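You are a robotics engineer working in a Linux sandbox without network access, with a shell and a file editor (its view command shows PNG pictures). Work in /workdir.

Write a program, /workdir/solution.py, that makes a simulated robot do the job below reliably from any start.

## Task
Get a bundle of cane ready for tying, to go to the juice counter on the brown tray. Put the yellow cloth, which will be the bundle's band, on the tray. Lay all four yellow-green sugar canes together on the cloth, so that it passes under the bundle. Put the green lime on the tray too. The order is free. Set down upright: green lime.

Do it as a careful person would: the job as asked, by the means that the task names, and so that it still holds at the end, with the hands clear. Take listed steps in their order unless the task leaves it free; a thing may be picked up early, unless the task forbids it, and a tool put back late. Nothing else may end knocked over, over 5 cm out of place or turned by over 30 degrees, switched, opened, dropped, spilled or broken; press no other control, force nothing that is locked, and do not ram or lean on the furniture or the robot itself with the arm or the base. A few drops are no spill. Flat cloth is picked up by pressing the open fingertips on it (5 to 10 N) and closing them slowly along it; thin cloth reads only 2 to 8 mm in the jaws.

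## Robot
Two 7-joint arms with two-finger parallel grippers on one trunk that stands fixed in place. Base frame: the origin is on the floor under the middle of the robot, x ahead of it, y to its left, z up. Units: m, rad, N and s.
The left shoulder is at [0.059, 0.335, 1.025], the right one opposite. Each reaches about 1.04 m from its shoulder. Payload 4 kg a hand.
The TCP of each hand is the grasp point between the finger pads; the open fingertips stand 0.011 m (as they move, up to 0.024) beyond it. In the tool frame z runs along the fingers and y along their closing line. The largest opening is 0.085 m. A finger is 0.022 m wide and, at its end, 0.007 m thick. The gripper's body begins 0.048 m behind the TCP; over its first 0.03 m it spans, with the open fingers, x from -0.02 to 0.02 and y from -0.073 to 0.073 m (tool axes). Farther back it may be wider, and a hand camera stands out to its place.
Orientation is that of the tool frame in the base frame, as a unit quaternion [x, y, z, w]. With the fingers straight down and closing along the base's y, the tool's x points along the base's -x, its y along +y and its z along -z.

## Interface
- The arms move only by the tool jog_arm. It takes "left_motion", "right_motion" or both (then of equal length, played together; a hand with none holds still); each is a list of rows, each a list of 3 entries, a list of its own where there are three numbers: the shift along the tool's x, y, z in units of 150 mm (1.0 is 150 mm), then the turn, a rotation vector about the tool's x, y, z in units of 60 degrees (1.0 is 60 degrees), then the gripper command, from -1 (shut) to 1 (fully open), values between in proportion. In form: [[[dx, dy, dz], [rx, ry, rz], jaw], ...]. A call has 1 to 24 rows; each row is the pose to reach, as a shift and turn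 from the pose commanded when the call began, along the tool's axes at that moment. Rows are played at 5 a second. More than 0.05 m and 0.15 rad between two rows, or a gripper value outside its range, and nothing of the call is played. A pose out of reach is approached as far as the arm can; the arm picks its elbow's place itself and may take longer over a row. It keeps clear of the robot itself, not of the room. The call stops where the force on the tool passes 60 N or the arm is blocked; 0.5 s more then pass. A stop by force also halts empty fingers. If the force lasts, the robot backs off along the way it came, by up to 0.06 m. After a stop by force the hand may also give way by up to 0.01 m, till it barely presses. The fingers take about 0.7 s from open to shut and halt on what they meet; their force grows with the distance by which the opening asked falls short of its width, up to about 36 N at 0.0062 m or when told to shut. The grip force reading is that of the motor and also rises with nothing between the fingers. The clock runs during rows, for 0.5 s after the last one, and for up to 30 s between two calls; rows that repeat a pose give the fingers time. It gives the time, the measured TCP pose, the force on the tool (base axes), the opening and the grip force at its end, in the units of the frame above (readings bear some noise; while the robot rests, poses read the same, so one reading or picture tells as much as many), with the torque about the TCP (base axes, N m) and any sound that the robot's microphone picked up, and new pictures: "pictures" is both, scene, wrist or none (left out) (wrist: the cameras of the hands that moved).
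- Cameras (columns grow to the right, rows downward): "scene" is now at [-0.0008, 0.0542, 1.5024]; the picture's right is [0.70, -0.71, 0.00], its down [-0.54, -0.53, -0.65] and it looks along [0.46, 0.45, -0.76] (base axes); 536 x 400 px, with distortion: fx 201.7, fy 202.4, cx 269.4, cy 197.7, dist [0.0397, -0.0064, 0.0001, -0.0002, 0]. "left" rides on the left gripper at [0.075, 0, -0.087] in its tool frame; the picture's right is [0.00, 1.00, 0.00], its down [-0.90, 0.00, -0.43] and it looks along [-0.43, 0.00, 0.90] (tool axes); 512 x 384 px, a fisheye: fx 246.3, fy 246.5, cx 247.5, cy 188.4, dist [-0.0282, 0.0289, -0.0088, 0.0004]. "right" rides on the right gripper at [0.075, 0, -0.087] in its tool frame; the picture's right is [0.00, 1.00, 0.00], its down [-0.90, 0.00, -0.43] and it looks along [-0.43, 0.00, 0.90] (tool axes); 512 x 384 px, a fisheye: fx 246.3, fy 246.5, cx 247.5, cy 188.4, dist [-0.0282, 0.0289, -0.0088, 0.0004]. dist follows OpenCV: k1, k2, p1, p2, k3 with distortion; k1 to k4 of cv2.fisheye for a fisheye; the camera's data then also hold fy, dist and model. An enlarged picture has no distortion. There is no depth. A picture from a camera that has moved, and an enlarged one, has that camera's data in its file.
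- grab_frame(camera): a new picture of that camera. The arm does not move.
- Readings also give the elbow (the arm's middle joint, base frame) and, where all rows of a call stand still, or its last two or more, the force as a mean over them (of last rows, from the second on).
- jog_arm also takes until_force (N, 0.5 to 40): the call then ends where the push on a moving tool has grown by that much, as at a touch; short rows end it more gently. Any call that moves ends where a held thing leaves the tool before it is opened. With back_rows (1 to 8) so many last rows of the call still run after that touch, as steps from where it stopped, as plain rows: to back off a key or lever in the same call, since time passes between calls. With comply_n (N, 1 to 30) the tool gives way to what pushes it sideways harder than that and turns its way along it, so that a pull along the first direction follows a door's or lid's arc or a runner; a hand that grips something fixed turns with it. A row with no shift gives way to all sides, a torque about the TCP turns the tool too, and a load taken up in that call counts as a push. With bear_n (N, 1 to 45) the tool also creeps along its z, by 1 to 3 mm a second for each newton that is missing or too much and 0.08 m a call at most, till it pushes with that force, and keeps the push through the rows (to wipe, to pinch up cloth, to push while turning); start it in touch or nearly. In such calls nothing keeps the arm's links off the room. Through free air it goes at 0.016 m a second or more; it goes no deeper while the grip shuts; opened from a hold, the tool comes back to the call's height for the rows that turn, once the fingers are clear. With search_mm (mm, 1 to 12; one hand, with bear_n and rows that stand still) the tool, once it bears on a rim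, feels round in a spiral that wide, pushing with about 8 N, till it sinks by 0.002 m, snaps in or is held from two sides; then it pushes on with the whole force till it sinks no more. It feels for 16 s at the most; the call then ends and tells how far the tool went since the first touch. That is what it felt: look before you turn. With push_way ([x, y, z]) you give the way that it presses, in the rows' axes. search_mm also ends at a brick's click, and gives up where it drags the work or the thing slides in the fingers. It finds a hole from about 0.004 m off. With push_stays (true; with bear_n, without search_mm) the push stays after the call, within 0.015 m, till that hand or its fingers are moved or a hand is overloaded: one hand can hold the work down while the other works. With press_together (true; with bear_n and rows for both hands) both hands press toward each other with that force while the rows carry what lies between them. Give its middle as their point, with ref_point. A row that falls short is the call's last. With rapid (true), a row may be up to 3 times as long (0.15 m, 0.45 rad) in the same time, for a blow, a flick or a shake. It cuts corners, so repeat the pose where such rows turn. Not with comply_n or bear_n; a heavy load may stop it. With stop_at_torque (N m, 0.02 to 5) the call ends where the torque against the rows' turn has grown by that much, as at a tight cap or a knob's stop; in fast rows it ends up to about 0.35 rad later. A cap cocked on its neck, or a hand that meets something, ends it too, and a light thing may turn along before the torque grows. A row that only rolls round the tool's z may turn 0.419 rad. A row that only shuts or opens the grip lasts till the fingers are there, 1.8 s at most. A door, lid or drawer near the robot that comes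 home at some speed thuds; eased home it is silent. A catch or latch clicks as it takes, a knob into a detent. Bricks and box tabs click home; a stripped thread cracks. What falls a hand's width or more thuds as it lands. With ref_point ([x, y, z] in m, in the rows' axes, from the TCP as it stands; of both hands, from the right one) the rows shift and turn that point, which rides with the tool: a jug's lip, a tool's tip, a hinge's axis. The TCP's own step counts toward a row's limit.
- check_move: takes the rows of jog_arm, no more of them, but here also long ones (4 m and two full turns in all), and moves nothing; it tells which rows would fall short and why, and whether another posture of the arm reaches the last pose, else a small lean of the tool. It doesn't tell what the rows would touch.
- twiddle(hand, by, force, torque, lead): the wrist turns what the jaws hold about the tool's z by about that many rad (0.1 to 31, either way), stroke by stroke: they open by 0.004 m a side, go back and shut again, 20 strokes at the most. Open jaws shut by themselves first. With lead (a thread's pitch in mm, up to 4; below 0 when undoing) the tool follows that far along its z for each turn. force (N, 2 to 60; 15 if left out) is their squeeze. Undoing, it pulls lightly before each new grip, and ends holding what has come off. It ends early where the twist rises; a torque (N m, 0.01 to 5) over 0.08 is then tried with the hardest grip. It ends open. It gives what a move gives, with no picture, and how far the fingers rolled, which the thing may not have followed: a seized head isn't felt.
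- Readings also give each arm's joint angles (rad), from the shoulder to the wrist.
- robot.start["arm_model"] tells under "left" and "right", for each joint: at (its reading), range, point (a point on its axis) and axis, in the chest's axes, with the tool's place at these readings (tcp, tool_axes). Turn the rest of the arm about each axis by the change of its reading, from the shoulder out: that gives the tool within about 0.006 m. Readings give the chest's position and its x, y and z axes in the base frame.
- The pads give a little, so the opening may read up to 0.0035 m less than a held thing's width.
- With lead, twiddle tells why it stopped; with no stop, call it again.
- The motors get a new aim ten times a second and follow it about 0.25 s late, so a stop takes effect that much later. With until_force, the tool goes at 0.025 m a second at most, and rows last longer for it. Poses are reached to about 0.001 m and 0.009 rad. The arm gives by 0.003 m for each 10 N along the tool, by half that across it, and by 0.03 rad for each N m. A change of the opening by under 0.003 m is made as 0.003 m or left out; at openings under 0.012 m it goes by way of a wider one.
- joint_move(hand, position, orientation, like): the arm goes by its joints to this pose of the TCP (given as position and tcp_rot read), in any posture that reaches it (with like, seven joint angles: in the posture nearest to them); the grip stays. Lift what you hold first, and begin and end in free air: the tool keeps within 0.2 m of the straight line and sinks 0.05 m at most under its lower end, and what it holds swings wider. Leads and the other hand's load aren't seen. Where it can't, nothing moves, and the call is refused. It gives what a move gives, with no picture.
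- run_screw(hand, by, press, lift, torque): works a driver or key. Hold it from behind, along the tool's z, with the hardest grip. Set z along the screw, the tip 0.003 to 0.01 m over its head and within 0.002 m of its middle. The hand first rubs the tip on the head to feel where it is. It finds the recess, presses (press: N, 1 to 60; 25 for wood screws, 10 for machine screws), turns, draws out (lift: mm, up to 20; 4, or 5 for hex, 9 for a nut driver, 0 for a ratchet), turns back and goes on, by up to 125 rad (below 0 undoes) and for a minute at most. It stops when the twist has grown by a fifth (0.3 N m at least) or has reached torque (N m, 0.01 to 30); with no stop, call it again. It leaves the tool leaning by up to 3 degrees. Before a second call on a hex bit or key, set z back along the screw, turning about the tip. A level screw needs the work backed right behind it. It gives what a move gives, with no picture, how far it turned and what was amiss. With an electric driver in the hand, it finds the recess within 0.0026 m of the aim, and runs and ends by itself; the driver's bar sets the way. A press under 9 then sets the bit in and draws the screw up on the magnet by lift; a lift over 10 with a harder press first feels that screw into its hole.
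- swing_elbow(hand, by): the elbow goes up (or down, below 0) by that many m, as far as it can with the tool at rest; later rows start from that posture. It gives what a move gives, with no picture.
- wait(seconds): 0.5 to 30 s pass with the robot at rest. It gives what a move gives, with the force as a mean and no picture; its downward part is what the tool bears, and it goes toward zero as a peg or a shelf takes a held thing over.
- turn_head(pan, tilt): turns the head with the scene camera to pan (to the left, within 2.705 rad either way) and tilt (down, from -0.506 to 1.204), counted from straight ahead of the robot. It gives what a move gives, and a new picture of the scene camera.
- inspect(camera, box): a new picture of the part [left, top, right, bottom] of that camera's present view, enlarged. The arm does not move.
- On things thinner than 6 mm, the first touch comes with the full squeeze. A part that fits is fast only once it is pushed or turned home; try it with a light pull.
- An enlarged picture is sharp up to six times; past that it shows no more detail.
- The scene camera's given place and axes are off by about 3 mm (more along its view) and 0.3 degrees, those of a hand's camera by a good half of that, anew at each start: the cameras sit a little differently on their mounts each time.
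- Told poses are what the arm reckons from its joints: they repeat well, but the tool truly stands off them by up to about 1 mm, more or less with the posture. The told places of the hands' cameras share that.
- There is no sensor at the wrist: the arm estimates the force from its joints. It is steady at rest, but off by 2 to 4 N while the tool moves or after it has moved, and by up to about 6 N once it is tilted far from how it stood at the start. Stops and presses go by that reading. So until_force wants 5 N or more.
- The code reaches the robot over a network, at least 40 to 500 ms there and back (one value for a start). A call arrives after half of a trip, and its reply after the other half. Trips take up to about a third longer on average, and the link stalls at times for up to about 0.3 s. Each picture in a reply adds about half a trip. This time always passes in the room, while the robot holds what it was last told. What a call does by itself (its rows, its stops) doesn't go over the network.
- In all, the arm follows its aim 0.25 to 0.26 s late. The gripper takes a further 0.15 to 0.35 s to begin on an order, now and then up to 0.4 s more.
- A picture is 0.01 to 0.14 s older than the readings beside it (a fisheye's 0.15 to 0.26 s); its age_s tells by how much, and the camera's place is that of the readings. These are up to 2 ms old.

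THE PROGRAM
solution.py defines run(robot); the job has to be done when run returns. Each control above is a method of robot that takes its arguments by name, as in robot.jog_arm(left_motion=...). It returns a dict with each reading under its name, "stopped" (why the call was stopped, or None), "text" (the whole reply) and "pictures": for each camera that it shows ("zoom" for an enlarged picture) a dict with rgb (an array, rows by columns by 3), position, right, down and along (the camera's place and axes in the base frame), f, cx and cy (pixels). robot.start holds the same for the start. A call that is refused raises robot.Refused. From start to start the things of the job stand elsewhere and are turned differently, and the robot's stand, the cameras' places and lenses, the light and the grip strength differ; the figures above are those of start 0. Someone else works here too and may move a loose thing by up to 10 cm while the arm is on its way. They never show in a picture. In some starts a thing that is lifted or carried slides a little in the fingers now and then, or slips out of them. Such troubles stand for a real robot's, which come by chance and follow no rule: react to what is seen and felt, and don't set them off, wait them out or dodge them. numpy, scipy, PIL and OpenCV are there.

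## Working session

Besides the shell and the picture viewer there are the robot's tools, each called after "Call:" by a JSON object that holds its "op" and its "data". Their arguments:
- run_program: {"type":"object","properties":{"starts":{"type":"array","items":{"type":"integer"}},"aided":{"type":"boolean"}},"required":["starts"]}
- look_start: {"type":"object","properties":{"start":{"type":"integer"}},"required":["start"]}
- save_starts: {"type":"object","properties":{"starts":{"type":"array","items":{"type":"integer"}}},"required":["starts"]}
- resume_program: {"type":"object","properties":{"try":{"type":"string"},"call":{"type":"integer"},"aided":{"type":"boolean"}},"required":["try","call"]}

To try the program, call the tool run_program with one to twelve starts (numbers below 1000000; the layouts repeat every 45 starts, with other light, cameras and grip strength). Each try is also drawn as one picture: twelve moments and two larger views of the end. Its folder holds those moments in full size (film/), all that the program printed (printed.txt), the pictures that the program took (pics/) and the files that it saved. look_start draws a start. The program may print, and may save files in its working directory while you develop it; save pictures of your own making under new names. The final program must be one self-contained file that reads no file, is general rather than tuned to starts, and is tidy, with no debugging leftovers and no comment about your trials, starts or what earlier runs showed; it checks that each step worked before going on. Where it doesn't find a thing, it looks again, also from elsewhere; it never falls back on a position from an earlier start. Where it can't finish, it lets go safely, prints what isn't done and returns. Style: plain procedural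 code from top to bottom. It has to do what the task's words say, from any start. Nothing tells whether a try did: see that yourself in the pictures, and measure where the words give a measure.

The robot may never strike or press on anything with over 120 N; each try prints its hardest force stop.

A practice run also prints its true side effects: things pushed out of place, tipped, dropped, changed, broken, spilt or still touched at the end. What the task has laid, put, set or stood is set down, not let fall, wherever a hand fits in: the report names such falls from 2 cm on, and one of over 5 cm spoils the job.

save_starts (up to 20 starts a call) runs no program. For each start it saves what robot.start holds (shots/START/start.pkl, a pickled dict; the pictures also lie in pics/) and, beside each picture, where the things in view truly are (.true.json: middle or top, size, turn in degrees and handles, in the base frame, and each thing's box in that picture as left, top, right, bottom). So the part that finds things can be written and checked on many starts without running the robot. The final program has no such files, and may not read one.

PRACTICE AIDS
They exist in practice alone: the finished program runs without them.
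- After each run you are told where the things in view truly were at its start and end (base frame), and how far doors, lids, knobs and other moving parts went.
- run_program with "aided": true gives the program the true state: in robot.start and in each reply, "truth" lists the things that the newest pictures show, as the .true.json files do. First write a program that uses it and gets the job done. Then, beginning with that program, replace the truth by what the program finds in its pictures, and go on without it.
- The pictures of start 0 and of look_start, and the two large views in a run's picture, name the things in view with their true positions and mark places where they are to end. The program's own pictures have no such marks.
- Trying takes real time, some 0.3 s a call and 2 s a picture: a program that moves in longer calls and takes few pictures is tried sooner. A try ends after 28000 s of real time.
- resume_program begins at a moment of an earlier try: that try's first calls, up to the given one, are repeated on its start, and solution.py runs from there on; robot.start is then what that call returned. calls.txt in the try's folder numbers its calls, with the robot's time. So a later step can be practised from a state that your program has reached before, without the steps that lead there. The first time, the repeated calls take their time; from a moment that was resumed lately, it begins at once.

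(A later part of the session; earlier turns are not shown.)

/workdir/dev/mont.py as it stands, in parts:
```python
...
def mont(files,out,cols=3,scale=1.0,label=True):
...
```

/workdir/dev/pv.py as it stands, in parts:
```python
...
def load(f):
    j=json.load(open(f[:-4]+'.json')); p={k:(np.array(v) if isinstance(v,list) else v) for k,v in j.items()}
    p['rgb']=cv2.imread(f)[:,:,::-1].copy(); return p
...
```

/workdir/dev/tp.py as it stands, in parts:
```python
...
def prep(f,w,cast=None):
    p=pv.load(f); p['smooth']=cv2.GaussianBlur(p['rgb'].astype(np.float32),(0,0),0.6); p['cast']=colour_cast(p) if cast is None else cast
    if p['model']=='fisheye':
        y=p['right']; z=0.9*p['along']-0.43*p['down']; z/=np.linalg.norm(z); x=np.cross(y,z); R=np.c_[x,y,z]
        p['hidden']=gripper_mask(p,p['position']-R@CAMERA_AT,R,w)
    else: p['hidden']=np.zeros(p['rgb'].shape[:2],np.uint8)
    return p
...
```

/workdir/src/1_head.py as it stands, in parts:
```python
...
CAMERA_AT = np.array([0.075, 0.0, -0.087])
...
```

```bash
cd /workdir; cat src/2_see.py
```

```text
# ---------------------------------------------------------------- seeing

def project(picture, points):
    """Columns and rows at which points appear; far outside the picture for those it cannot show."""
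    offset = np.asarray(points, float) - picture["position"]
    x, y, z = offset @ picture["right"], offset @ picture["down"], offset @ picture["along"]
    k = picture["dist"]
    sideways = np.hypot(x, y) + 1e-12
    angle = np.arctan2(sideways, z)
    if picture["model"] == "fisheye":
        a2 = angle ** 2
        scale = angle * (1 + a2 * (k[0] + a2 * (k[1] + a2 * (k[2] + a2 * k[3])))) / sideways
    else:
        r2 = np.tan(np.minimum(angle, 1.1)) ** 2
        scale = (1 + r2 * (k[0] + r2 * (k[1] + r2 * k[4]))) / np.maximum(z, 1e-6)
    shown = angle < 1.05
    return (np.where(shown, picture["f"] * x * scale + picture["cx"], -1e4),
            np.where(shown, picture["fy"] * y * scale + picture["cy"], -1e4))


def chroma(rgb):
    """Log ratios of red and of blue to green, which hardly change with the brightness."""
    logs = np.log(rgb + 6)
    return logs[..., 0] - logs[..., 1], logs[..., 2] - logs[..., 1]


def colour_cast(picture):
    """Chroma of the picture's greys."""
    rgb = cv2.GaussianBlur(picture["rgb"].astype(np.float32), (0, 0), 0.7)
    red, blue = chroma(rgb)
    usable = (rgb[..., 1] > 40) & (rgb.max(axis=2) < 240)
    cast = np.zeros(2)
    for radius in (0.3, 0.15, 0.08):
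        grey = usable & (np.hypot(red - cast[0], blue - cast[1]) < radius)
        if grey.any():
            cast = np.array([np.median(red[grey]), np.median(blue[grey])])
    return cast


def fingertip_reach(opening):
    """How far the fingertips stand beyond the TCP."""
    return float(np.interp(opening, [0, 0.03, 0.05, 0.07, 0.085], [0.0237, 0.023, 0.0205, 0.016, 0.011]))


def gripper_mask(picture, position, rotation, opening):
    """The pixels of a hand's picture that its own gripper covers."""
    inner, tip = opening / 2 - 0.002, fingertip_reach(opening) + 0.002
    parts = [[(0.022, -0.04, 0.04, -0.046), (0.038, -0.04, 0.04, -0.075)]]
    for side in (-1, 1):
        pad = (0.013, side * inner, side * (inner + 0.013))
        knuckle = (0.022, side * (inner - 0.002), side * (inner + 0.036), tip - 0.041)
        parts.append([pad + (tip,), pad + (tip - 0.045,)])
        parts.append([pad + (tip - 0.022,), (0.015,) + knuckle[1:]])
        parts.append([knuckle, (0.022, 0.0, side * 0.078, -0.06), (0.022, 0.0, side * 0.06, -0.085)])
    mask = np.zeros(picture["rgb"].shape[:2], np.uint8)
    for part in parts:
        corners = np.array([(sign * x, y, z) for x, y0, y1, z in part for sign in (-1, 1) for y in (y0, y1)])
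        shares = np.linspace(0, 1, 7)[:, None, None, None]
        points = (corners[:, None] * shares + corners[None] * (1 - shares)).reshape(-1, 3)
        pixels = np.column_stack(project(picture, position + points @ rotation.T))
        pixels = pixels[pixels[:, 0] > -1e3]
        if len(pixels) > 2:
            cv2.fillConvexPoly(mask, cv2.convexHull(pixels.astype(np.int32)), 1)
    return mask


def top_view(picture, centre, reach, cell):
    """The level plane through centre as the picture shows it, sorted by colour."""
    steps = np.arange(-reach, reach, cell)
    x, y = np.meshgrid(centre[0] + steps, centre[1] + steps)
    points = np.dstack([x, y, np.full_like(x, centre[2])])
    columns, rows = (pixels.astype(np.float32) for pixels in project(picture, points))
    rgb = cv2.remap(picture["smooth"], columns, rows, cv2.INTER_LINEAR)
    known = cv2.remap(1 - picture["hidden"], columns, rows, cv2.INTER_NEAREST) > 0
    red, blue = chroma(rgb)
    red, yellow = red - picture["cast"][0], picture["cast"][1] - blue
    cloth = (yellow > 0.45) & (red > 0.09 - 0.3 * (yellow - 0.55)) & (red > -0.08) & (red < 0.3 * yellow)
    colours = {
        "cloth": cloth,
        "cane": (yellow > 0.27) & (yellow < 1.0) & (np.abs(red) < 0.1) & (red < 0.17 * yellow) & ~cloth,
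        "lime": (yellow > 0.3) & (red < -0.22 * yellow) & (red > -0.9 * yellow),
        "tray": (red > 0.17) & (yellow > 0.15 * red) & (yellow < 1.15 * red),
        "label": (red < -0.3) & (yellow < -0.5 * red),
    }
    view = {kind: mask & known & (rgb.max(axis=2) > 14) for kind, mask in colours.items()}
    view.update(points=points, known=known, cell=cell, eye=picture["position"])
    return view


def disc(diameter, cell):
    size = max(3, int(round(diameter / cell)) | 1)
    return cv2.getStructuringElement(cv2.MORPH_ELLIPSE, (size, size))


def cleaned(view, kind):
    """A colour's mask without specks, thin fringes and pinholes."""
    mask = cv2.morphologyEx(view[kind].astype(np.uint8), cv2.MORPH_CLOSE, disc(0.004, view["cell"]))
    width = 0.005 if kind in ("tray", "label") else 0.011
    return cv2.morphologyEx(mask, cv2.MORPH_OPEN, disc(width, view["cell"])) > 0


def shape_points(kind):
    """Points, about a thing's middle, whose hull is its shape."""
    length, width = HALF_SIZE[kind]
    turn = np.linspace(0, 2 * np.pi, 24, endpoint=False) + 0.01
    cos, sin = np.cos(turn), np.sin(turn)
    if kind == "lime":
        return length * np.array([(c * np.cos(up), s * np.cos(up), np.sin(up))
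                                  for up in np.linspace(-1.4, 1.4, 13) for c, s in zip(cos, sin)])
    if kind == "cane":
        return np.array([(end, width * c, width * s) for end in (-length, length) for c, s in zip(cos, sin)])
    corner = 0.03 if kind == "tray" else 0.0
    return np.column_stack([np.sign(cos) * (length - corner) + corner * cos,
                            np.sign(sin) * (width - corner) + corner * sin, 0 * turn])


def outside_silhouette(points, shape, place, z, eye):
    """Distance of points on the plane z from the silhouette that a shape at (x, y, yaw) casts on it."""
    cos, sin = np.cos(place[2]), np.sin(place[2])
    body = shape @ np.array([[cos, sin, 0], [-sin, cos, 0], [0, 0, 1]]) + [place[0], place[1], z]
    flat = eye[:2] + (body[:, :2] - eye[:2]) * ((z - eye[2]) / (body[:, 2:] - eye[2]))
    hull = flat[cv2.convexHull((flat - place[:2]).astype(np.float32), returnPoints=False)[:, 0]]
    sides = np.roll(hull, -1, axis=0) - hull
    normals = sides[:, ::-1] * [1, -1] / (np.linalg.norm(sides, axis=1, keepdims=True) + 1e-12)
    return (points[..., :2] @ normals.T - np.sum(normals * hull, axis=1)).max(axis=-1)


def best_match(view, kind, mask, cover):
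    """Rough (x, y, yaw) at which the thing's box best fills the mask, and the share that it fills."""
    length, width = HALF_SIZE[kind]
    stride = max(1, int(round((0.004 if kind == "cane" else 0.009) / view["cell"])))
    cell = stride * view["cell"]
    margin = int(0.08 / view["cell"])
    crop = (slice(max(0, rows.min() - margin), rows.max() + margin, stride),
            slice(max(0, columns.min() - margin), columns.max() + margin, stride))
    hit = mask[crop].astype(np.float32)
    gain = hit - (view["known"] & ~mask & ~cover)[crop]
    steps = np.arange(-int(np.hypot(length, width) / cell) - 3, int(np.hypot(length, width) / cell) + 4) * cell
    grid = np.dstack(np.meshgrid(steps, steps))
    best = (-np.inf, None)
    for yaw in np.arange(0, np.pi / 2 if length == width else np.pi, 0.06):
        distance = box_distance(grid, {"kind": kind, "at": np.zeros(3), "yaw": yaw})
        inside = np.clip(0.5 - distance / cell, 0, 1).astype(np.float32)
        fringe = ((distance > cell) & (distance < 3 * cell)).astype(np.float32)
        score = (cv2.filter2D(gain, -1, inside, borderType=cv2.BORDER_CONSTANT)
                 - 0.4 * cv2.filter2D(hit, -1, fringe, borderType=cv2.BORDER_CONSTANT)) / inside.sum()
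        peak = np.unravel_index(score.argmax(), score.shape)
        if score[peak] > best[0]:
            best = (score[peak], np.array([*view["points"][crop][peak][:2], yaw]))
    return best[1], best[0]


def fit_outline(view, kind, mask, cover, place):
    """The thing whose silhouette follows the mask's free edges, starting from a rough (x, y, yaw)."""
    z, shape, square = view["points"][0, 0, 2], shape_points(kind), np.ones((3, 3), np.uint8)
    free = view["known"] & ~mask & ~cover
    edge = ((mask & (cv2.dilate(free.astype(np.uint8), square) > 0))
            | (free & (cv2.dilate(mask.astype(np.uint8), square) > 0)))
    points = view["points"][edge]
    for band in (0.02, 0.008):
        near = points[np.abs(outside_silhouette(points, shape, place, z, view["eye"])) < band]
        if len(near) < 12:
            return None
        near, start = near[::len(near) // 700 + 1], place
        place = start + least_squares(
            lambda step: np.r_[outside_silhouette(near, shape, start + step, z, view["eye"]), 0.05 * step],
            np.zeros(3), loss="soft_l1", f_scale=band / 5, x_scale=[1, 1, 8], max_nfev=20).x
    thing = {"kind": kind, "at": at_height(place, z), "yaw": place[2]}
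    around = box_distance(view["points"], thing) < 0.05
    distance = np.full(mask.shape, 1.0)
    distance[around] = outside_silhouette(view["points"][around], shape, place, z, view["eye"])
    inside, fringe = distance < 0, (distance > 0.005) & (distance < 0.013)
    thing["shown"] = (inside & mask).sum() / max(1, inside.sum())
    thing["missing"] = (inside & free).sum() / max(1, inside.sum())
    thing["spill"] = (fringe & mask).sum() / max(1, fringe.sum())
    thing["cells"] = distance < 0.001
    return thing


def find_tray(picture, near, reach):
    view = top_view(picture, at_height(near, TRAY_RIM - 0.002), reach + 0.27, 0.002 + reach / 250)
    mask = cleaned(view, "tray")
    if mask.sum() * view["cell"] ** 2 < 0.015:
        return None
    load = cleaned(view, "cloth") | cleaned(view, "cane") | cleaned(view, "lime")
    cover = cv2.dilate(load.astype(np.uint8), disc(0.015, view["cell"])) > 0
    tray = fit_outline(view, "tray", mask, cover, best_match(view, "tray", mask, cover)[0])
    return tray if tray and tray["shown"] > 0.15 and tray["missing"] < 0.3 and tray["spill"] < 0.3 else None


def find_cloth(picture, near, reach):
    """The cloth, with the "outline", "middle" and "area" (1 when open) of what shows of it."""
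    view = top_view(picture, at_height(near, support_height(near) + CLOTH_THICKNESS), reach + 0.18,
                    0.002 + reach / 250)
    mask = cleaned(view, "cloth")
    if mask.sum() * view["cell"] ** 2 < 0.004:
        return None
    cover = cv2.dilate(cleaned(view, "cane").astype(np.uint8), disc(0.012, view["cell"])) > 0
    cloth = fit_outline(view, "cloth", mask, cover, best_match(view, "cloth", mask, cover)[0])
    if cloth is None or cloth["shown"] < 0.08:
        return None
    labels = cv2.connectedComponents(mask.astype(np.uint8))[1]
    points = view["points"][np.isin(labels, np.unique(labels[mask & cloth["cells"]]))]
    cloth["outline"] = cv2.convexHull(points[:, :2].astype(np.float32))[:, 0].astype(float)
    cloth["middle"] = points.mean(axis=0)
    cloth["area"] = len(points) * view["cell"] ** 2 / (2 * HALF_SIZE["cloth"][0]) ** 2
    return cloth


def find_canes(picture, near, reach, z=None):
    """All canes about near; they rest on the counter or the tray unless their height z is given."""
    level = support_height(near) + CANE_RADIUS if z is None else z
    view = top_view(picture, at_height(near, level), reach + 0.16, 0.0015 + reach / 300)
    mask, cover = cleaned(view, "cane"), np.zeros_like(view["known"])
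    canes = []
    for _ in range(CANES + 2):
        if mask.sum() * view["cell"] ** 2 < 0.002:
            break
        place, share = best_match(view, "cane", mask, cover)
        cane = fit_outline(view, "cane", mask, cover, place) if share > 0.2 else None
        if cane is None:
            break
        mask = cv2.morphologyEx((mask & ~cane["cells"]).astype(np.uint8), cv2.MORPH_OPEN,
                                disc(0.011, view["cell"])) > 0
        if cane["shown"] > 0.35 and cane["missing"] < 0.3:
            canes.append(cane if z is not None else settled(cane, view["eye"], CANE_RADIUS))
    return canes


def find_lime(picture, near, reach, z=None):
    level = support_height(near) + LIME_RADIUS if z is None else z
    view = top_view(picture, at_height(near, level), reach + 0.06, 0.001 + reach / 300)
    count, labels, stats, _ = cv2.connectedComponentsWithStats(cleaned(view, "lime").astype(np.uint8))
    limes = []
    for label in range(1, count):
        if not 0.0007 < stats[label, cv2.CC_STAT_AREA] * view["cell"] ** 2 < 0.007:
            continue
        blob = np.zeros(labels.shape, np.uint8)
        cv2.fillConvexPoly(blob, cv2.convexHull(cv2.findNonZero((labels == label).astype(np.uint8))), 1)
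        place = np.array([*view["points"][blob > 0].mean(axis=0)[:2], 0.0])
        lime = fit_outline(view, "lime", blob > 0, np.zeros_like(view["known"]), place)
        if lime and lime["shown"] > 0.4 and lime["missing"] < 0.3 and lime["spill"] < 0.1:
            limes.append(lime)
    if not limes:
        return None
    lime = min(limes, key=lambda found: found["missing"] + found["spill"])
    return lime if z is not None else settled(lime, view["eye"], LIME_RADIUS)


def find_bottle(picture, near, reach):
    """Foot of the spray bottle, from the lower edge of its teal label."""
    view = top_view(picture, at_height(near, COUNTER + 0.012), reach, 0.003)
    points = view["points"][cleaned(view, "label")]
    if len(points) < 150:
        return None
    distance = np.linalg.norm(points - view["eye"], axis=1)
    front = points[distance < np.percentile(distance, 1) + 0.025].mean(axis=0)
    return at_height(front + 0.018 * unit(heading_of(front - view["eye"])), COUNTER)


def on_tray(point):
    return state.get("tray") is not None and box_distance(point, state["tray"]) < 0


def support_height(point):
    return TRAY_FLOOR if on_tray(point) else COUNTER


def settled(thing, eye, radius):
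    """The thing, moved along the line of sight until it rests on what is under it."""
    z = support_height(thing["at"]) + radius
    return dict(thing, at=eye + (thing["at"] - eye) * (z - eye[2]) / (thing["at"][2] - eye[2]))


def prepared(reply, camera):
    """A reply's picture, made ready for top_view."""
    picture = dict(reply["pictures"][camera])
    picture["smooth"] = cv2.GaussianBlur(picture["rgb"].astype(np.float32), (0, 0), 0.6)
    picture["cast"] = state["cast"][camera]
    if camera == "scene":
        picture["hidden"] = np.zeros(picture["rgb"].shape[:2], np.uint8)
    else:
        picture["hidden"] = gripper_mask(picture, *pose(camera), opening_of(camera))
    return picture
```

```bash
cd /workdir; cat dev/lib.py; echo ------; cat dev/e5.py
```

```text
import numpy as np, cv2
from scipy.spatial.transform import Rotation as Rot
UP=np.array([0,0,1.0])
S={'jaw':{'left':0.085,'right':0.085}}
def note(r):
    if 'left_position' in r: S['r']=r
    return r
def pose(h):
    r=S['r']; return np.array(r[h+'_position'],float), Rot.from_quat(r[h+'_tcp_rot']).as_matrix()
def frame(yaw,tilt):
    return Rot.from_euler('ZY',[yaw,-tilt]).as_matrix()@np.diag([1.0,-1.0,-1.0])
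SIGN={'left':1,'right':-1}
def expand(h,path):
    p0,R0=pose(h); q7=S['r'][h+'_joint angles'][6]; out=[]
    for wp in path:
        p,R,w=np.array(wp[0],float),wp[1],wp[2]; step=wp[3] if len(wp)>3 else 0.045
        if R is None: R=R0
        if w is not None: S['jaw'][h]=w
        q=Rot.from_matrix(R0.T@R).as_quat(); tw=2*np.arctan2(q[2],q[3])
        tw=min((tw+k*2*np.pi for k in (-1,0,1)),key=lambda t:abs(q7+SIGN[h]*t)+0.5*abs(t))
        sw=(Rot.from_matrix(R0.T@R)*Rot.from_rotvec([0,0,-tw])).as_rotvec()
        n=int(max(1,np.ceil(np.linalg.norm(p-p0)/step),np.ceil(np.hypot(np.linalg.norm(sw),tw)/0.14)))
        out+=[(p0+(p-p0)*k/n,R0@(Rot.from_rotvec(sw*k/n)*Rot.from_rotvec([0,0,tw*k/n])).as_matrix(),S['jaw'][h]) for k in range(1,n+1)]
        p0,R0,q7=p,R,q7+SIGN[h]*tw
    return out
def go(robot,pics='none',hold=None,**kw):
    paths={h:expand(h,kw.pop(h)) for h in ('left','right') if h in kw}
    n=max(map(len,paths.values()))+((1 if pics=='none' else 2) if hold is None else hold)
    for h in paths: paths[h]+=[paths[h][-1]]*(n-len(paths[h]))
    base={h:pose(h) for h in paths}
    for i in range(0,n,24):
        rows={h+'_motion':[[(base[h][1].T@(p-base[h][0])/0.15).tolist(),(Rot.from_matrix(base[h][1].T@R).as_rotvec()/np.radians(60)).tolist(),float(np.clip(w/0.0425-1,-1,1))] for p,R,w in paths[h][i:i+24]] for h in paths}
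        r=note(robot.jog_arm(**rows,pictures=pics if i+24>=n else 'none',**kw))
        if r['stopped']: print('stopped',r['stopped'][:110]); break
        base={h:paths[h][min(i+23,n-1)][:2] for h in paths}
    return r
def show(h,tag=''):
    r=S['r']; p,R=pose(h)
    print(tag,'t',r['t'],h,p.round(4),'F',r[h+'_ft_force'],'open',r[h+'_opening'],'q',np.round(r[h+'_joint angles'],1))
def truth(r,name): return [t for t in r.get('truth',[]) if name in t['name']]
def cl(r,tag):
    t=truth(r,'cloth')
    if t: print(tag,r['t'],t[0]['centre'],[c[:2] for c in t[0]['own_corners']],t[0]['top_z'],t[0]['lies_open'])
def ext(w): return np.interp(w,[0,0.03,0.05,0.07,0.085],[0.0237,0.023,0.0205,0.016,0.011])
def tcp(tip,R,w):
    "TCP whose lowest fingertip edge is at tip"
    return np.array(tip,float)-R[:,2]*ext(w)+R[:,0]*0.011*np.sign(R[2,0])
SH={'left':np.array([0.059,0.335,1.025]),'right':np.array([0.059,-0.335,1.025])}
def unit(a): return np.array([np.cos(a),np.sin(a),0.0])
def ang(v): return float(np.arctan2(v[1],v[0]))
def wrap(a,p=2*np.pi): return (a+p/2)%p-p/2
def at(p,z): return np.array([p[0],p[1],z])
def span(h,p,R): return np.linalg.norm(p-0.309*R[:,2]-SH[h])
def tilt_for(h,pts,yaw,lo=0.15):
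    for t in np.arange(lo,1.2,0.02):
        R=frame(yaw,t)
        if all(span(h,p-0.015*R[:,2],R)<0.71 for p in pts): return t
    return 1.3
def tip_tcp(tip,R,w):
    p=np.array(tip,float)-R[:,2]*ext(w); p[2]+=0.011*abs(R[2,0])+(w/2+0.007)*abs(R[2,1]); return p
def leaned(h,tip,R,w=0):
    ax=np.cross(unit(ang(tip-SH[h])),UP)
    for t in np.arange(0,1.2,0.02):
        Q=Rot.from_rotvec(ax*t).as_matrix()@R
        if span(h,tip_tcp(tip,Q,w),Q)<0.715: break
    return tip_tcp(tip,Q,w),Q
def view(h,target,yaw,tilt,d=0.28):
    for t in np.arange(tilt,1.3,0.03):
        R=frame(yaw,t); p=target-d*(R@[-0.43,0,0.9])-R@[0.075,0,-0.087]
        if span(h,p,R)<0.71: break
    return p,R
def park(h):
    s=SIGN[h]; return (np.array([0.30,0.40*s,1.2]),frame(0.2*s,0.3),None)
OTHER={'left':'right','right':'left'}
def approach(robot,h,path,pics='wrist'):
    o=OTHER[h]; kw={h:path}
    if np.linalg.norm(pose(o)[0]-park(o)[0])>0.03 or pose(o)[1][0,0]<0:
        kw[o]=[park(o)]; kw[h]=[(*pose(h),None)]*4+path
    return go(robot,pics=pics,**kw)
------
K={}
def upd(r):
    for n in ('cloth','lime','serving'):
        t=truth(r,n)
        if t: K[n]=t[0]
    return r
def canes(r): return [(t['centre'],t['yaw'],t['tilt']) for t in truth(r,'cane')]
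def fetch(robot,h,c,yaw,tilt,w,shut,depth,dst,yaw2,rel,name):
    R=frame(yaw,tilt); p=c-R[:,2]*(ext(rel)-depth)
    r=approach(robot,h,[(*view(h,c,yaw,tilt),w)])
    r=go(robot,**{h:[(p+UP*0.05,R,w)]},pics='wrist')
    r=go(robot,**{h:[(p+UP*0.032,R,w),(p,R,w,0.01)]},until_force=7,hold=0)
    r=go(robot,**{h:[(p,R,shut)]}); show(h,'grip')
    R2=frame(yaw2,tilt); q=dst-R2[:,2]*(ext(rel)-depth)
    r=go(robot,**{h:[(at(p,p[2]+0.04),R,None,0.02),(at(q,p[2]+0.04),R2,None,0.035)]},pics='wrist'); show(h,'over'); print('   ',[ (t['centre'],t['yaw'],t['tilt']) for t in truth(r,name)],'want',dst.round(3))
    r=go(robot,**{h:[(q+UP*0.012,R2,None)]},hold=0)
    r=go(robot,**{h:[(q-UP*0.005,R2,None,0.005)]},until_force=5,hold=0); print('   down',(pose(h)[0]-q).round(4),r[h+'_ft_force'])
    p,R=pose(h)
    r=go(robot,**{h:[(p,R,rel),(p,R,rel),(p+UP*0.05,R,rel,0.02)]},pics='wrist');print('   ',r['t'],[ (t['centre'],t['yaw'],t['tilt']) for t in truth(r,name)])
    return upd(r)
def run(robot):
    upd(note(robot.start)); h='left'
    var={0.3621:(1,0.04),0.4321:(1,0.08),0.3636:(-1,0.05),0.459:(1,0.06),0.356:(1,0.12),0.4522:(-1,0.09)}[robot.start['left_position'][0]]; print('variant',var)
    cs=canes(robot.start); c=np.array(K['cloth']['centre']); home=at(c,0.9)
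    yaw=ang(c-SH[h])
    r=upd(approach(robot,h,[(*view(h,home+unit(yaw)*0.08,yaw,0.6,0.48),0.04)],pics='both'))
    r=upd(robot.grab_frame(camera='left'))
    T=np.array(K['serving']['centre']); rad=ang(T-SH[h]); ty=np.radians(K['serving']['yaw'])
    a=rad+wrap(ty-rad,np.pi/2); A,B=unit(a),unit(a+np.pi/2); longb=abs(wrap(a-ty,np.pi))<0.8
    print('tray',T,K['serving']['yaw'],'a',a,'short along a',longb)
    goal=at(T-B*0.06 if longb else T+A*0.04,0.904)
    cor=sorted(map(np.array,K['cloth']['own_corners']),key=lambda x:np.linalg.norm(x-T))[:2]; cor.sort(key=lambda x:x@A*var[0]); k=cor[0]
    dg=ang(k-c); g=at(k-unit(dg)*0.03,0.902); y0=yaw+wrap(dg+np.pi/2-yaw,np.pi); w=0.03
    R=frame(y0,tilt_for(h,[g+UP*0.03],y0))
    r=go(robot,left=[(tip_tcp(g+UP*0.06,R,w),R,w)],pics='wrist')
    r=go(robot,left=[(tip_tcp(g+UP*0.012,R,w),R,w)])
    r=go(robot,left=[(tip_tcp(g-UP*0.012,R,w),R,w,0.005)],until_force=5,hold=0); show(h,'touch')
    p=pose(h)[0]
    r=go(robot,left=[(p,R,x) for x in (0.02,0.01,0)],bear_n=7,hold=0); show(h,'pinch')
    end=at((T-B*0.03 if longb else goal)+B*0.125,0.912); y1=a
    def wp(f,z):
        x=at(g+(end-g)*f,z); return (*leaned(h,x,frame(y0+(y1-y0)*min(1,f*1.3),0.15)),0,0.025)
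    r=go(robot,left=[wp(0,0.902+var[1]),wp(0.3,0.902+var[1])],pics='wrist'); cl(r,'a')
    r=go(robot,left=[wp(0.65,0.93),wp(1,0.912)]); show(h,'end')
    p,R=pose(h)
    r=upd(go(robot,left=[(p,R,0.04),(p,R,0.04),(p+0.04*UP,R,0.04),(*view(h,at(T,0.9),a,0.44,0.33),0.085)],pics='wrist')); cl(r,'dragged')
    c=np.array(K['cloth']['centre']); oc=np.array(K['cloth']['own_corners'])
    cy=np.angle(np.sum(((oc[:,0]-c[0])+1j*(oc[:,1]-c[1]))**4))/4+np.pi/4
    turn=wrap(a-cy,np.pi/2); y0=rad-turn/2; y1=rad+turn/2; print('turn',turn)
    t=max(tilt_for(h,[c+UP*0.03],y0),tilt_for(h,[goal+UP*0.03],y1)); R=frame(y0,t); w=0.085
    r=go(robot,left=[(tip_tcp(at(c,0.92),R,w),R,w)])
    r=go(robot,left=[(tip_tcp(at(c,0.895),R,w),R,w,0.005)],until_force=5,hold=0); show(h,'touch')
    z=pose(h)[0][2]; R1=frame(y1,t)
    path=[(at(tip_tcp(c+(goal-c)*f,frame(y0+turn*f,t),w),z),frame(y0+turn*f,t),w) for f in np.linspace(0.1,1,10)]
    r=go(robot,left=path,bear_n=5,hold=0); show(h,'turned')
    p,R=pose(h)
    r=upd(go(robot,left=[(p+0.04*UP,R,w),(*view(h,at(T,0.9),a,0.44,0.33),0.085)],pics='wrist')); cl(r,'turned'); print(K['serving'])
    # lime
    L=np.array(K['lime']['centre']); spot=at(T+B*0.125+A*(0.06 if np.linalg.norm((T-SH[h])[:2])<0.7 else -0.06) if longb else T-A*0.14+B*0.05,0.93)
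    if tilt_for(h,[L+UP*0.04],ang(L-SH[h]))>0.95:
        o='right'; d=at(home,0.926); y=ang(L-SH[o]); y2=ang(d-SH[o])
        fetch(robot,o,L,y,max(tilt_for(o,[L+UP*0.04],y,0.4),tilt_for(o,[d+UP*0.04],y2)),0.07,0.03,0.013,d,y2,0.066,'lime'); L=np.array(K['lime']['centre']); L=L if np.linalg.norm(L-d)<0.15 else d
    y=ang(L-SH[h]); y2=ang(spot-SH[h])
    fetch(robot,h,L,y,max(tilt_for(h,[L+UP*0.04],y,0.3),tilt_for(h,[spot+UP*0.04],y2)),0.07,0.03,0.013,spot,y2,0.066,'lime')
    cs.sort(key=lambda x:np.linalg.norm(np.array(x[0])-T))
    for i,(c,cy,_) in enumerate(cs):
        c=np.array(c); y=a+wrap(np.radians(cy)+np.pi/2-a,np.pi)
        slot=at(goal+B*0.042*(1.5-i),0.9205)
        def dep(t): return (0.0143-0.003-0.011*np.sin(t))/np.cos(t)
        if tilt_for(h,[c+UP*0.04],y)>0.56:
            o='right'; d=at(home,0.9143); t=tilt_for(o,[c+UP*0.05,d+UP*0.04],y)
            r=fetch(robot,o,c,y,t,0.052,0,dep(t),d,y,0.045,'cane')
            c=min((np.array(x[0]) for x in canes(r)),key=lambda x:np.linalg.norm(x-d),default=d)
        t=max(tilt_for(h,[c+UP*0.05],y),tilt_for(h,[slot+UP*0.04],a))
        r=fetch(robot,h,c,y,t,0.052,0,dep(t),slot,a,0.035,'cane')
    r=upd(go(robot,left=[(*view(h,goal,a,0.44,0.3),0)],pics='wrist')); print('laid',canes(r)); cl(r,'laid')
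    for s,e in ((-1,0.062+0.007),(1,0.0585+0.007-0.003)):
        x=goal+B*s*0.095; R=frame(a,tilt_for(h,[x+UP*0.07],a))
        r=go(robot,left=[(tip_tcp(at(x,0.96),R,0),R,0),(tip_tcp(at(x,0.910),R,0),R,0,0.02)])
        r=go(robot,left=[(tip_tcp(at(goal+B*s*e,0.910),R,0),R,0,0.005)],until_force=15,hold=0); show(h,'pushed')
        p=pose(h)[0]
        r=go(robot,left=[(p+B*s*0.01,R,0),(p+B*s*0.01+UP*0.05,R,0),(*view(h,goal,a,0.44,0.3),0)],pics='wrist'); print('pushed',canes(r)); cl(r,'pushed')
    go(robot,left=[park(h)],pics='scene')
```

```bash
cd /workdir; cat dev/tp.py dev/pv.py dev/mont.py dev/mock0.py
```

```text
import sys,glob,time,json; sys.path.insert(0,'dev')
import pv, numpy as np, cv2
from mont import mont
exec(open('src/1_head.py').read()+open('src/2_see.py').read())
def prep(f,w,cast=None):
    p=pv.load(f); p['smooth']=cv2.GaussianBlur(p['rgb'].astype(np.float32),(0,0),0.6); p['cast']=colour_cast(p) if cast is None else cast
    if p['model']=='fisheye':
        y=p['right']; z=0.9*p['along']-0.43*p['down']; z/=np.linalg.norm(z); x=np.cross(y,z); R=np.c_[x,y,z]
        p['hidden']=gripper_mask(p,p['position']-R@CAMERA_AT,R,w)
    else: p['hidden']=np.zeros(p['rgb'].shape[:2],np.uint8)
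    return p
def paint(p):
    q=dict(p); H,W=p['rgb'].shape[:2]; rgb=p['smooth']
    red,blue=chroma(rgb); red,yellow=red-p['cast'][0],p['cast'][1]-blue
    src=open('src/2_see.py').read(); a=src.index('    cloth = (yellow'); b=src.index('    view = {kind')
    env={'red':red,'yellow':yellow,'np':np}; import textwrap; exec(textwrap.dedent(src[a:b]),env)
    im=(p['rgb'][:,:,::-1]*0.6).astype(np.uint8)
    for k,c in (('tray',(0,0,200)),('cloth',(0,220,255)),('cane',(255,120,0)),('lime',(0,255,0)),('label',(255,0,255))): im[env['colours'][k]]=c
    cs,_=cv2.findContours(p['hidden'],cv2.RETR_LIST,cv2.CHAIN_APPROX_NONE); cv2.drawContours(im,cs,-1,(255,255,255),1)
    return im
if __name__=='__main__':
    ims=[]
    for s,idx in ((3,((1,0.04),(5,0.085),(7,0.07),(8,0.07),(-1,0))),(28,((11,0.052),(13,0.027),(-1,0))),(15,((3,0.03),(8,0.07),(-6,0.052),(-4,0.035)))):
        l=sorted(glob.glob(f'runs/008_start{s}/pics/*left.png')); c=colour_cast(pv.load(l[1])); print(s,c,colour_cast(pv.load(l[0])),colour_cast(pv.load(l[5])))
        for i,w in idx: ims.append(paint(prep(l[i],w,c)))
    mont(ims,'/tmp/a.png',4,0.75)
import json,cv2,numpy as np
def load(f):
    j=json.load(open(f[:-4]+'.json')); p={k:(np.array(v) if isinstance(v,list) else v) for k,v in j.items()}
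    p['rgb']=cv2.imread(f)[:,:,::-1].copy(); return p
def project(pic,P):
    d=np.asarray(P,float)-pic['position']
    x,y,z=d@pic['right'],d@pic['down'],d@pic['along']
    k=pic.get('dist'); f=pic['f']; fy=pic.get('fy',f)
    if pic.get('model')=='fisheye':
        r=np.hypot(x,y)+1e-12; t=np.arctan2(r,z); t2=t*t
        s=t*(1+t2*(k[0]+t2*(k[1]+t2*(k[2]+t2*k[3]))))/r; a,b=x*s,y*s; ok=t<1.2
    else:
        zz=np.maximum(z,1e-6); a,b=x/zz,y/zz; r2=a*a+b*b; ok=(z>0)&(r2<3.2)
        if k is not None and len(k):
            s=1+r2*(k[0]+r2*(k[1]+r2*k[4])); a,b=a*s,b*s
    return np.where(ok,f*a+pic['cx'],-1e4),np.where(ok,fy*b+pic['cy'],-1e4)
import sys,cv2,numpy as np
def mont(files,out,cols=3,scale=1.0,label=True):
    ims=[]
    for f in files:
        im=cv2.imread(f) if isinstance(f,str) else f
        if scale!=1: im=cv2.resize(im,None,fx=scale,fy=scale,interpolation=cv2.INTER_AREA if scale<1 else cv2.INTER_CUBIC)
        if label and isinstance(f,str): cv2.putText(im,f[-34:],(3,12),0,0.4,(255,0,255),1)
        ims.append(im)
    h=max(i.shape[0] for i in ims);w=max(i.shape[1] for i in ims)
    rows=(len(ims)+cols-1)//cols
    M=np.zeros((rows*h,cols*w,3),np.uint8)
    for k,i in enumerate(ims):
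        M[k//cols*h:k//cols*h+i.shape[0],k%cols*w:k%cols*w+i.shape[1]]=i
    cv2.imwrite(out,M)
if __name__=='__main__':
    mont(sys.argv[4:],sys.argv[1],int(sys.argv[2]),float(sys.argv[3]))
import pickle,json,sys,numpy as np
from scipy.spatial.transform import Rotation as Rot
sys.path.insert(0,'/workdir')
import solution as s
class M:
    def __init__(m,n):
        m.start=pickle.load(open(f'/workdir/shots/{n}/start.pkl','rb'))
        m.tr=json.load(open(f'/workdir/shots/{n}/pics/000_scene.true.json'))['things']
        if not any('serving' in t['name'] for t in m.tr):
            m.tr.append({'name':'serving tray','centre':[0.92,0.06,0.909],'yaw':-45} if n==8 else {'name':'serving tray','centre':[0.623,0.347,0.909],'yaw':-90})
        m.start['truth']=m.tr; m.r=dict(m.start); m.worst=0
    def grab_frame(m,camera): return {'truth':m.tr}
    def jog_arm(m,pictures=None,**kw):
        r=dict(m.r)
        for h in ('left','right'):
            rows=kw.get(h+'_motion')
            if rows is None: continue
            assert 1<=len(rows)<=24
            p0=np.array(r[h+'_position']);R0=Rot.from_quat(r[h+'_tcp_rot']); pp,RR=p0,R0
            for d,t,j in rows:
                p=p0+R0.apply(np.array(d)*0.15);R=R0*Rot.from_rotvec(np.array(t)*np.pi/3)
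                assert np.linalg.norm(p-pp)<=0.05 and (RR.inv()*R).magnitude()<=0.15,(np.linalg.norm(p-pp),(RR.inv()*R).magnitude())
                pp,RR=p,R; sp=s.span(h,p,R.as_matrix())
                if sp>0.73 or sp<0.27: print('  SPAN',h,round(sp,3),p.round(2))
            r[h+'_position']=p.tolist(); r[h+'_tcp_rot']=R.as_quat().tolist(); r[h+'_joint angles']=[0]*7
        r['t']=round(r['t']+0.2*len(rows or kw['left_motion'])+0.8,1); m.r=r; return r
for n in (0,3,4,8,15,28):
    s.K.clear(); print('=====',n); m=M(n); s.run(m); print('TIME',m.r['t'])
```

```bash
cd /workdir; ls runs/008_start3/pics | head -80; cat runs/008_start3/calls.txt | cut -c1-150 | head -40; cat runs/008_start3/pics/001_left.json 2>/dev/null | head -50 | tr -d '\n ' 
```

```text
000_left.json
000_left.png
000_right.json
000_right.png
000_scene.json
000_scene.png
003_left.json
003_left.png
003_right.json
003_right.png
003_scene.json
003_scene.png
004_left.json
004_left.png
005_left.json
005_left.png
011_left.json
011_left.png
014_left.json
014_left.png
019_left.json
019_left.png
020_left.json
020_left.png
022_left.json
022_left.png
026_left.json
026_left.png
030_left.json
030_left.png
031_left.json
031_left.png
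031_right.json
031_right.png
033_right.json
033_right.png
037_right.json
037_right.png
040_right.json
040_right.png
042_left.json
042_left.png
042_right.json
042_right.png
043_left.json
043_left.png
047_left.json
047_left.png
051_left.json
051_left.png
053_left.json
053_left.png
053_right.json
053_right.png
054_right.json
054_right.png
058_right.json
058_right.png
062_right.json
062_right.png
063_left.json
063_left.png
063_right.json
063_right.png
065_left.json
065_left.png
068_left.json
068_left.png
072_left.json
072_left.png
073_left.json
073_left.png
073_right.json
073_right.png
075_right.json
075_right.png
078_right.json
078_right.png
082_right.json
082_right.png
1 5.3 s jog_arm
2 6.3 s jog_arm
3 6.4 s grab_frame
4 9.4 s jog_arm
5 10.6 s jog_arm
6 12.2 s jog_arm
7 22.9 s jog_arm
8 25.6 s jog_arm
9 28.8 s jog_arm
10 31.8 s jog_arm
11 33.6 s jog_arm
12 35.1 s jog_arm
13 37.6 s jog_arm
14 39.6 s jog_arm
15 42.1 s jog_arm
16 43.7 s jog_arm
17 46.3 s jog_arm
18 47.3 s jog_arm
19 51.0 s jog_arm
20 51.9 s jog_arm
21 53.5 s jog_arm
22 56.1 s jog_arm
23 60.5 s jog_arm
24 62.1 s jog_arm
25 64.7 s jog_arm
26 66.1 s jog_arm
27 68.7 s jog_arm
28 69.4 s jog_arm
29 71.0 s jog_arm
30 73.3 s jog_arm
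31 77.7 s jog_arm
32 79.3 s jog_arm
33 81.9 s jog_arm
34 83.3 s jog_arm
35 86.7 s jog_arm
36 88.2 s jog_arm
37 89.9 s jog_arm
38 92.2 s jog_arm
39 97.2 s jog_arm
40 98.8 s jog_arm
```

View /workdir/runs/008_start3/film.png

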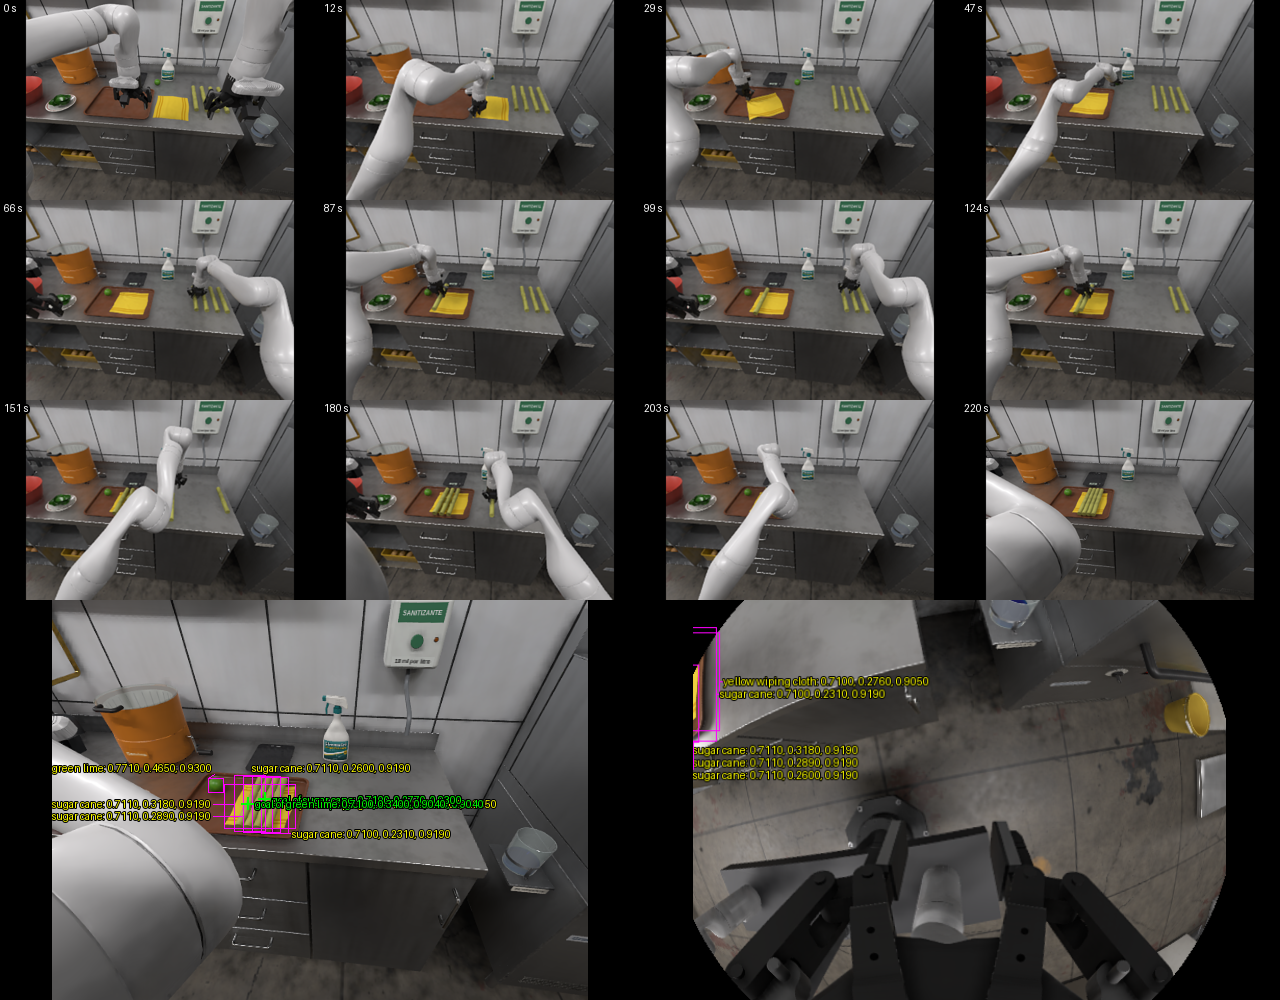

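```bash
cd /workdir; cat > dev/gm.py <<'EOF'
import sys; sys.path.insert(0,'dev')
from tp import *
ims=[]
for f,w in (('runs/008_start3/pics/014_left.png',0.085),('runs/008_start3/pics/020_left.png',0.07),('runs/008_start3/pics/033_right.png',0.052),('runs/008_start3/pics/004_left.png',0.04),('runs/008_start3/pics/047_left.png',0.027),(sorted(glob.glob('runs/008_start3/pics/*left.png'))[-1],0)):
    p=prep(f,w); im=np.clip(255*(p['rgb'][:,:,::-1]/255.)**0.6,0,255).astype(np.uint8).copy()
    cs,_=cv2.findContours(p['hidden'],cv2.RETR_LIST,cv2.CHAIN_APPROX_NONE); cv2.drawContours(im,cs,-1,(0,0,255),1)
    ims.append(im[150:])
mont(ims,'/tmp/a.png',3,1.0)
EOF
python3 dev/gm.py
```

```text
(no output)
```

View /tmp/a.png

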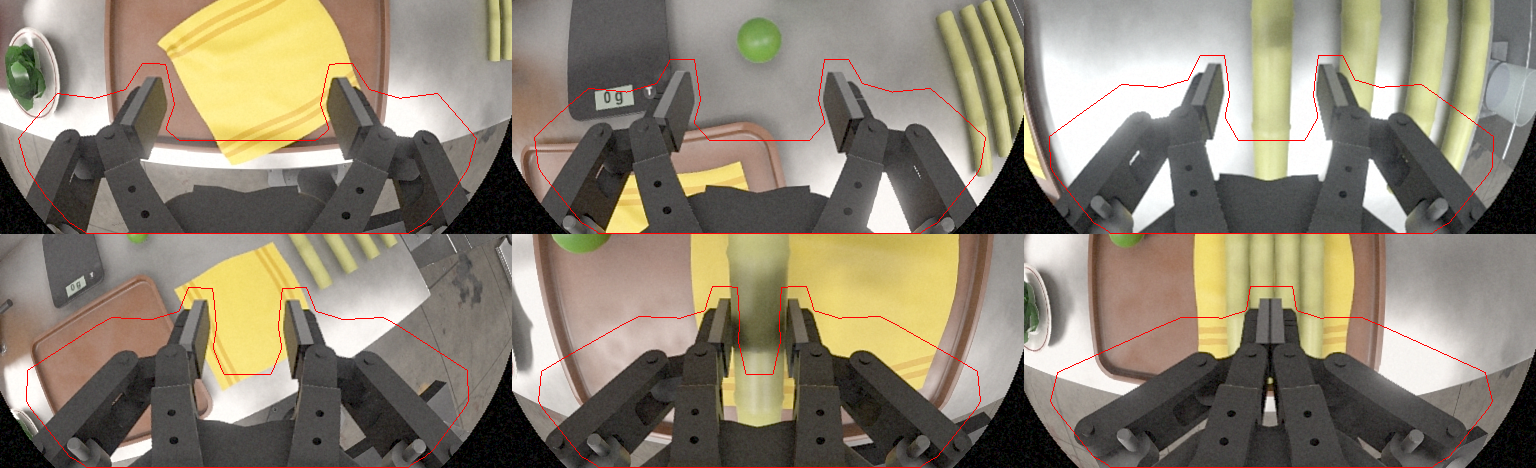

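```bash
cd /workdir; cat > dev/gm2.py <<'EOF'
import sys; sys.path.insert(0,'dev')
from tp import *
def bp(f,pts,X):
    p=pv.load(f); y=p['right']; z=0.9*p['along']-0.43*p['down']; z/=np.linalg.norm(z); x=np.cross(y,z); R=np.c_[x,y,z]; tcp=p['position']-R@CAMERA_AT
    for (u,v),xx in zip(pts,X):
        a,b=(u-p['cx'])/p['f'],(v-p['cy'])/p['fy']; t=np.hypot(a,b); t0=t
        for _ in range(5):
            k=p['dist'];t=t0/(1+t*t*(k[0]+t*t*(k[1]+t*t*(k[2]+t*t*k[3]))))
        d=p['along']*np.cos(t)+np.sin(t)*(a*p['right']+b*p['down'])/t0
        d=R.T@d; s=(xx-0.075)/d[0]; print('  ',(u,v),(CAMERA_AT+s*d).round(4))
print('0.085');bp('runs/008_start3/pics/014_left.png',[(147,227),(161,227),(165,255),(125,275),(112,274),(100,285),(72,279),(58,287),(20,355),(193,337),(255,340),(140,308),(168,357)],[-0.011,-0.011,-0.011,0.011,0.0135,0.0135,0.0135,0.0135,0.0135,0.035,0.035,0.0,0.019])
print('0.085');bp('runs/008_start3/pics/014_left.png',[(147,227),(161,227),(165,255)],[0.011,0.011,-0.011])
f=sorted(glob.glob('runs/008_start3/pics/*left.png'))[-1]
print('0');bp(f,[(1258-1024,298-84),(1271-1024,298-84),(1250-1024,312-84),(1245-1024,348-84),(1195-1024,353-84),(1180-1024,358-84),(1085-1024,425-84),(1060-1024,450-84)],[0.011,0.011,0.011,0.0135,0.0135,0.0135,0.0135,0.0135])
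print('0.052');bp('runs/008_start3/pics/033_right.png',[(1208-1024,214),(1222-1024,214),(1224-1024,245),(1197-1024,230),(1180-1024,257),(1143-1024,262),(1062-1024,345),(1222-1024,325)],[0.011,0.011,-0.011,0.011,0.0135,0.0135,0.0135,0.035])
EOF
python3 dev/gm2.py
```

```text
0.085
   (147, 227) [-0.011  -0.0647  0.0354]
   (161, 227) [-0.011  -0.055   0.0361]
   (165, 255) [-0.011  -0.0446  0.0096]
   (125, 275) [ 0.011  -0.0461 -0.0286]
   (112, 274) [ 0.0135 -0.0499 -0.0313]
   (100, 285) [ 0.0135 -0.0523 -0.0377]
   (72, 279) [ 0.0135 -0.0662 -0.0375]
   (58, 287) [ 0.0135 -0.0703 -0.043 ]
   (20, 355) [ 0.0135 -0.0684 -0.0745]
   (193, 337) [ 0.035  -0.0097 -0.0647]
   (255, 340) [ 0.035   0.0013 -0.0649]
   (140, 308) [ 0.     -0.0408 -0.0353]
   (168, 357) [ 0.019  -0.0189 -0.0625]
0.085
   (147, 227) [ 0.011  -0.0481  0.0041]
   (161, 227) [ 0.011  -0.0409  0.0046]
   (165, 255) [-0.011  -0.0446  0.0096]
0
   (234, 214) [ 0.011  -0.0067  0.0175]
   (247, 214) [ 0.011  -0.0002  0.0175]
   (226, 228) [ 0.011  -0.0098  0.0052]
   (221, 264) [ 0.0135 -0.0096 -0.0216]
   (171, 269) [ 0.0135 -0.0275 -0.0255]
   (156, 274) [ 0.0135 -0.0325 -0.0286]
   (61, 341) [ 0.0135 -0.0556 -0.0637]
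   (36, 366) [ 0.0135 -0.0601 -0.0752]
0.052
   (184, 214) [ 0.011  -0.0322  0.0169]
   (198, 214) [ 0.011  -0.0249  0.0171]
   (200, 245) [-0.011  -0.0266  0.0196]
   (173, 230) [ 0.011  -0.0343  0.0026]
   (156, 257) [ 0.0135 -0.0352 -0.0195]
   (119, 262) [ 0.0135 -0.0498 -0.0244]
   (38, 345) [ 0.0135 -0.0635 -0.0682]
   (198, 325) [ 0.035  -0.0092 -0.0619]
```

```bash
cd /workdir; python3 - <<'EOF'
import pickle,numpy as np
from scipy.spatial.transform import Rotation as Rot
np.set_printoptions(precision=3,suppress=True,linewidth=200)
for n in (0,1,2,3,4,5,6,7,8,15,28):
    s=pickle.load(open(f'shots/{n}/start.pkl','rb'))
    for h in ('left','right'):
        p=s['pictures'][h]; R=Rot.from_quat(s[h+'_tcp_rot']).as_matrix()
        print(n,h[0],R.T@(np.array(p['position'])-s[h+'_position']),R.T@p['along'],round(p['f']),round(p['cx']),round(p['cy']),end=' | ')
    p=s['pictures']['scene']; print(round(p['f']),p['rgb'].shape[:2],np.array(p['position']),s['head pan, tilt'])
print({k:type(v) for k,v in p.items()})
EOF
```

```text
0 l [ 0.075 -0.    -0.088] [-0.431 -0.     0.902] 246 248 188 | 0 r [ 0.075  0.    -0.087] [-0.431 -0.001  0.902] 246 248 188 | 202 (400, 536) [-0.001  0.054  1.502] [0.777, 0.866]
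1 l [ 0.075  0.    -0.088] [-0.429  0.     0.903] 246 248 188 | 1 r [ 0.075  0.    -0.087] [-0.429 -0.001  0.903] 246 248 188 | 202 (400, 536) [0.021 0.007 1.503] [0.094, 0.857]
2 l [ 0.074 -0.    -0.088] [-0.43   0.002  0.903] 246 248 188 | 2 r [ 0.074 -0.    -0.087] [-0.43   0.001  0.903] 246 248 188 | 222 (400, 536) [ 0.026 -0.021  1.516] [-0.253, 0.698]
3 l [ 0.075  0.    -0.088] [-0.432 -0.001  0.902] 246 248 188 | 3 r [ 0.075  0.    -0.087] [-0.431 -0.001  0.902] 246 248 188 | 268 (400, 536) [0.029 0.009 1.517] [0.105, 0.689]
4 l [ 0.074 -0.    -0.088] [-0.431  0.     0.902] 246 248 188 | 4 r [ 0.075 -0.    -0.087] [-0.431 -0.     0.902] 246 248 188 | 236 (400, 536) [0.026 0.017 1.513] [0.201, 0.738]
5 l [ 0.075  0.001 -0.088] [-0.43  -0.001  0.903] 246 248 188 | 5 r [ 0.075  0.    -0.087] [-0.429 -0.001  0.903] 246 248 188 | 254 (400, 536) [0.028 0.006 1.514] [0.079, 0.724]
6 l [ 0.075  0.001 -0.088] [-0.43  -0.     0.903] 246 248 188 | 6 r [ 0.075  0.    -0.087] [-0.429 -0.     0.903] 246 248 188 | 244 (400, 536) [0.031 0.014 1.524] [0.157, 0.604]
7 l [ 0.075 -0.001 -0.089] [-0.431 -0.     0.903] 246 248 188 | 7 r [ 0.075 -0.    -0.087] [-0.431 -0.     0.902] 246 248 188 | 220 (400, 536) [0.03  0.013 1.52 ] [0.147, 0.648]
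8 l [ 0.075  0.    -0.088] [-0.429  0.001  0.903] 246 248 188 | 8 r [ 0.075  0.    -0.087] [-0.429 -0.001  0.903] 246 248 188 | 210 (400, 536) [ 0.026 -0.033  1.525] [-0.382, 0.597]
15 l [ 0.075 -0.001 -0.088] [-0.429  0.001  0.903] 246 248 188 | 15 r [ 0.075 -0.    -0.087] [-0.43   0.002  0.903] 246 248 188 | 214 (400, 536) [0.03  0.01  1.521] [0.112, 0.642]
28 l [ 0.076 -0.    -0.088] [-0.431 -0.     0.902] 246 248 188 | 28 r [ 0.075  0.    -0.087] [-0.431  0.001  0.903] 246 248 188 | 258 (400, 536) [0.025 0.006 1.509] [0.072, 0.784]
{'position': <class 'numpy.ndarray'>, 'right': <class 'numpy.ndarray'>, 'down': <class 'numpy.ndarray'>, 'along': <class 'numpy.ndarray'>, 'f': <class 'float'>, 'cx': <class 'float'>, 'cy': <class 'float'>, 'fy': <class 'float'>, 'dist': <class 'numpy.ndarray'>, 'model': <class 'str'>, 'age_s': <class 'float'>, 'rgb': <class 'numpy.ndarray'>}
```

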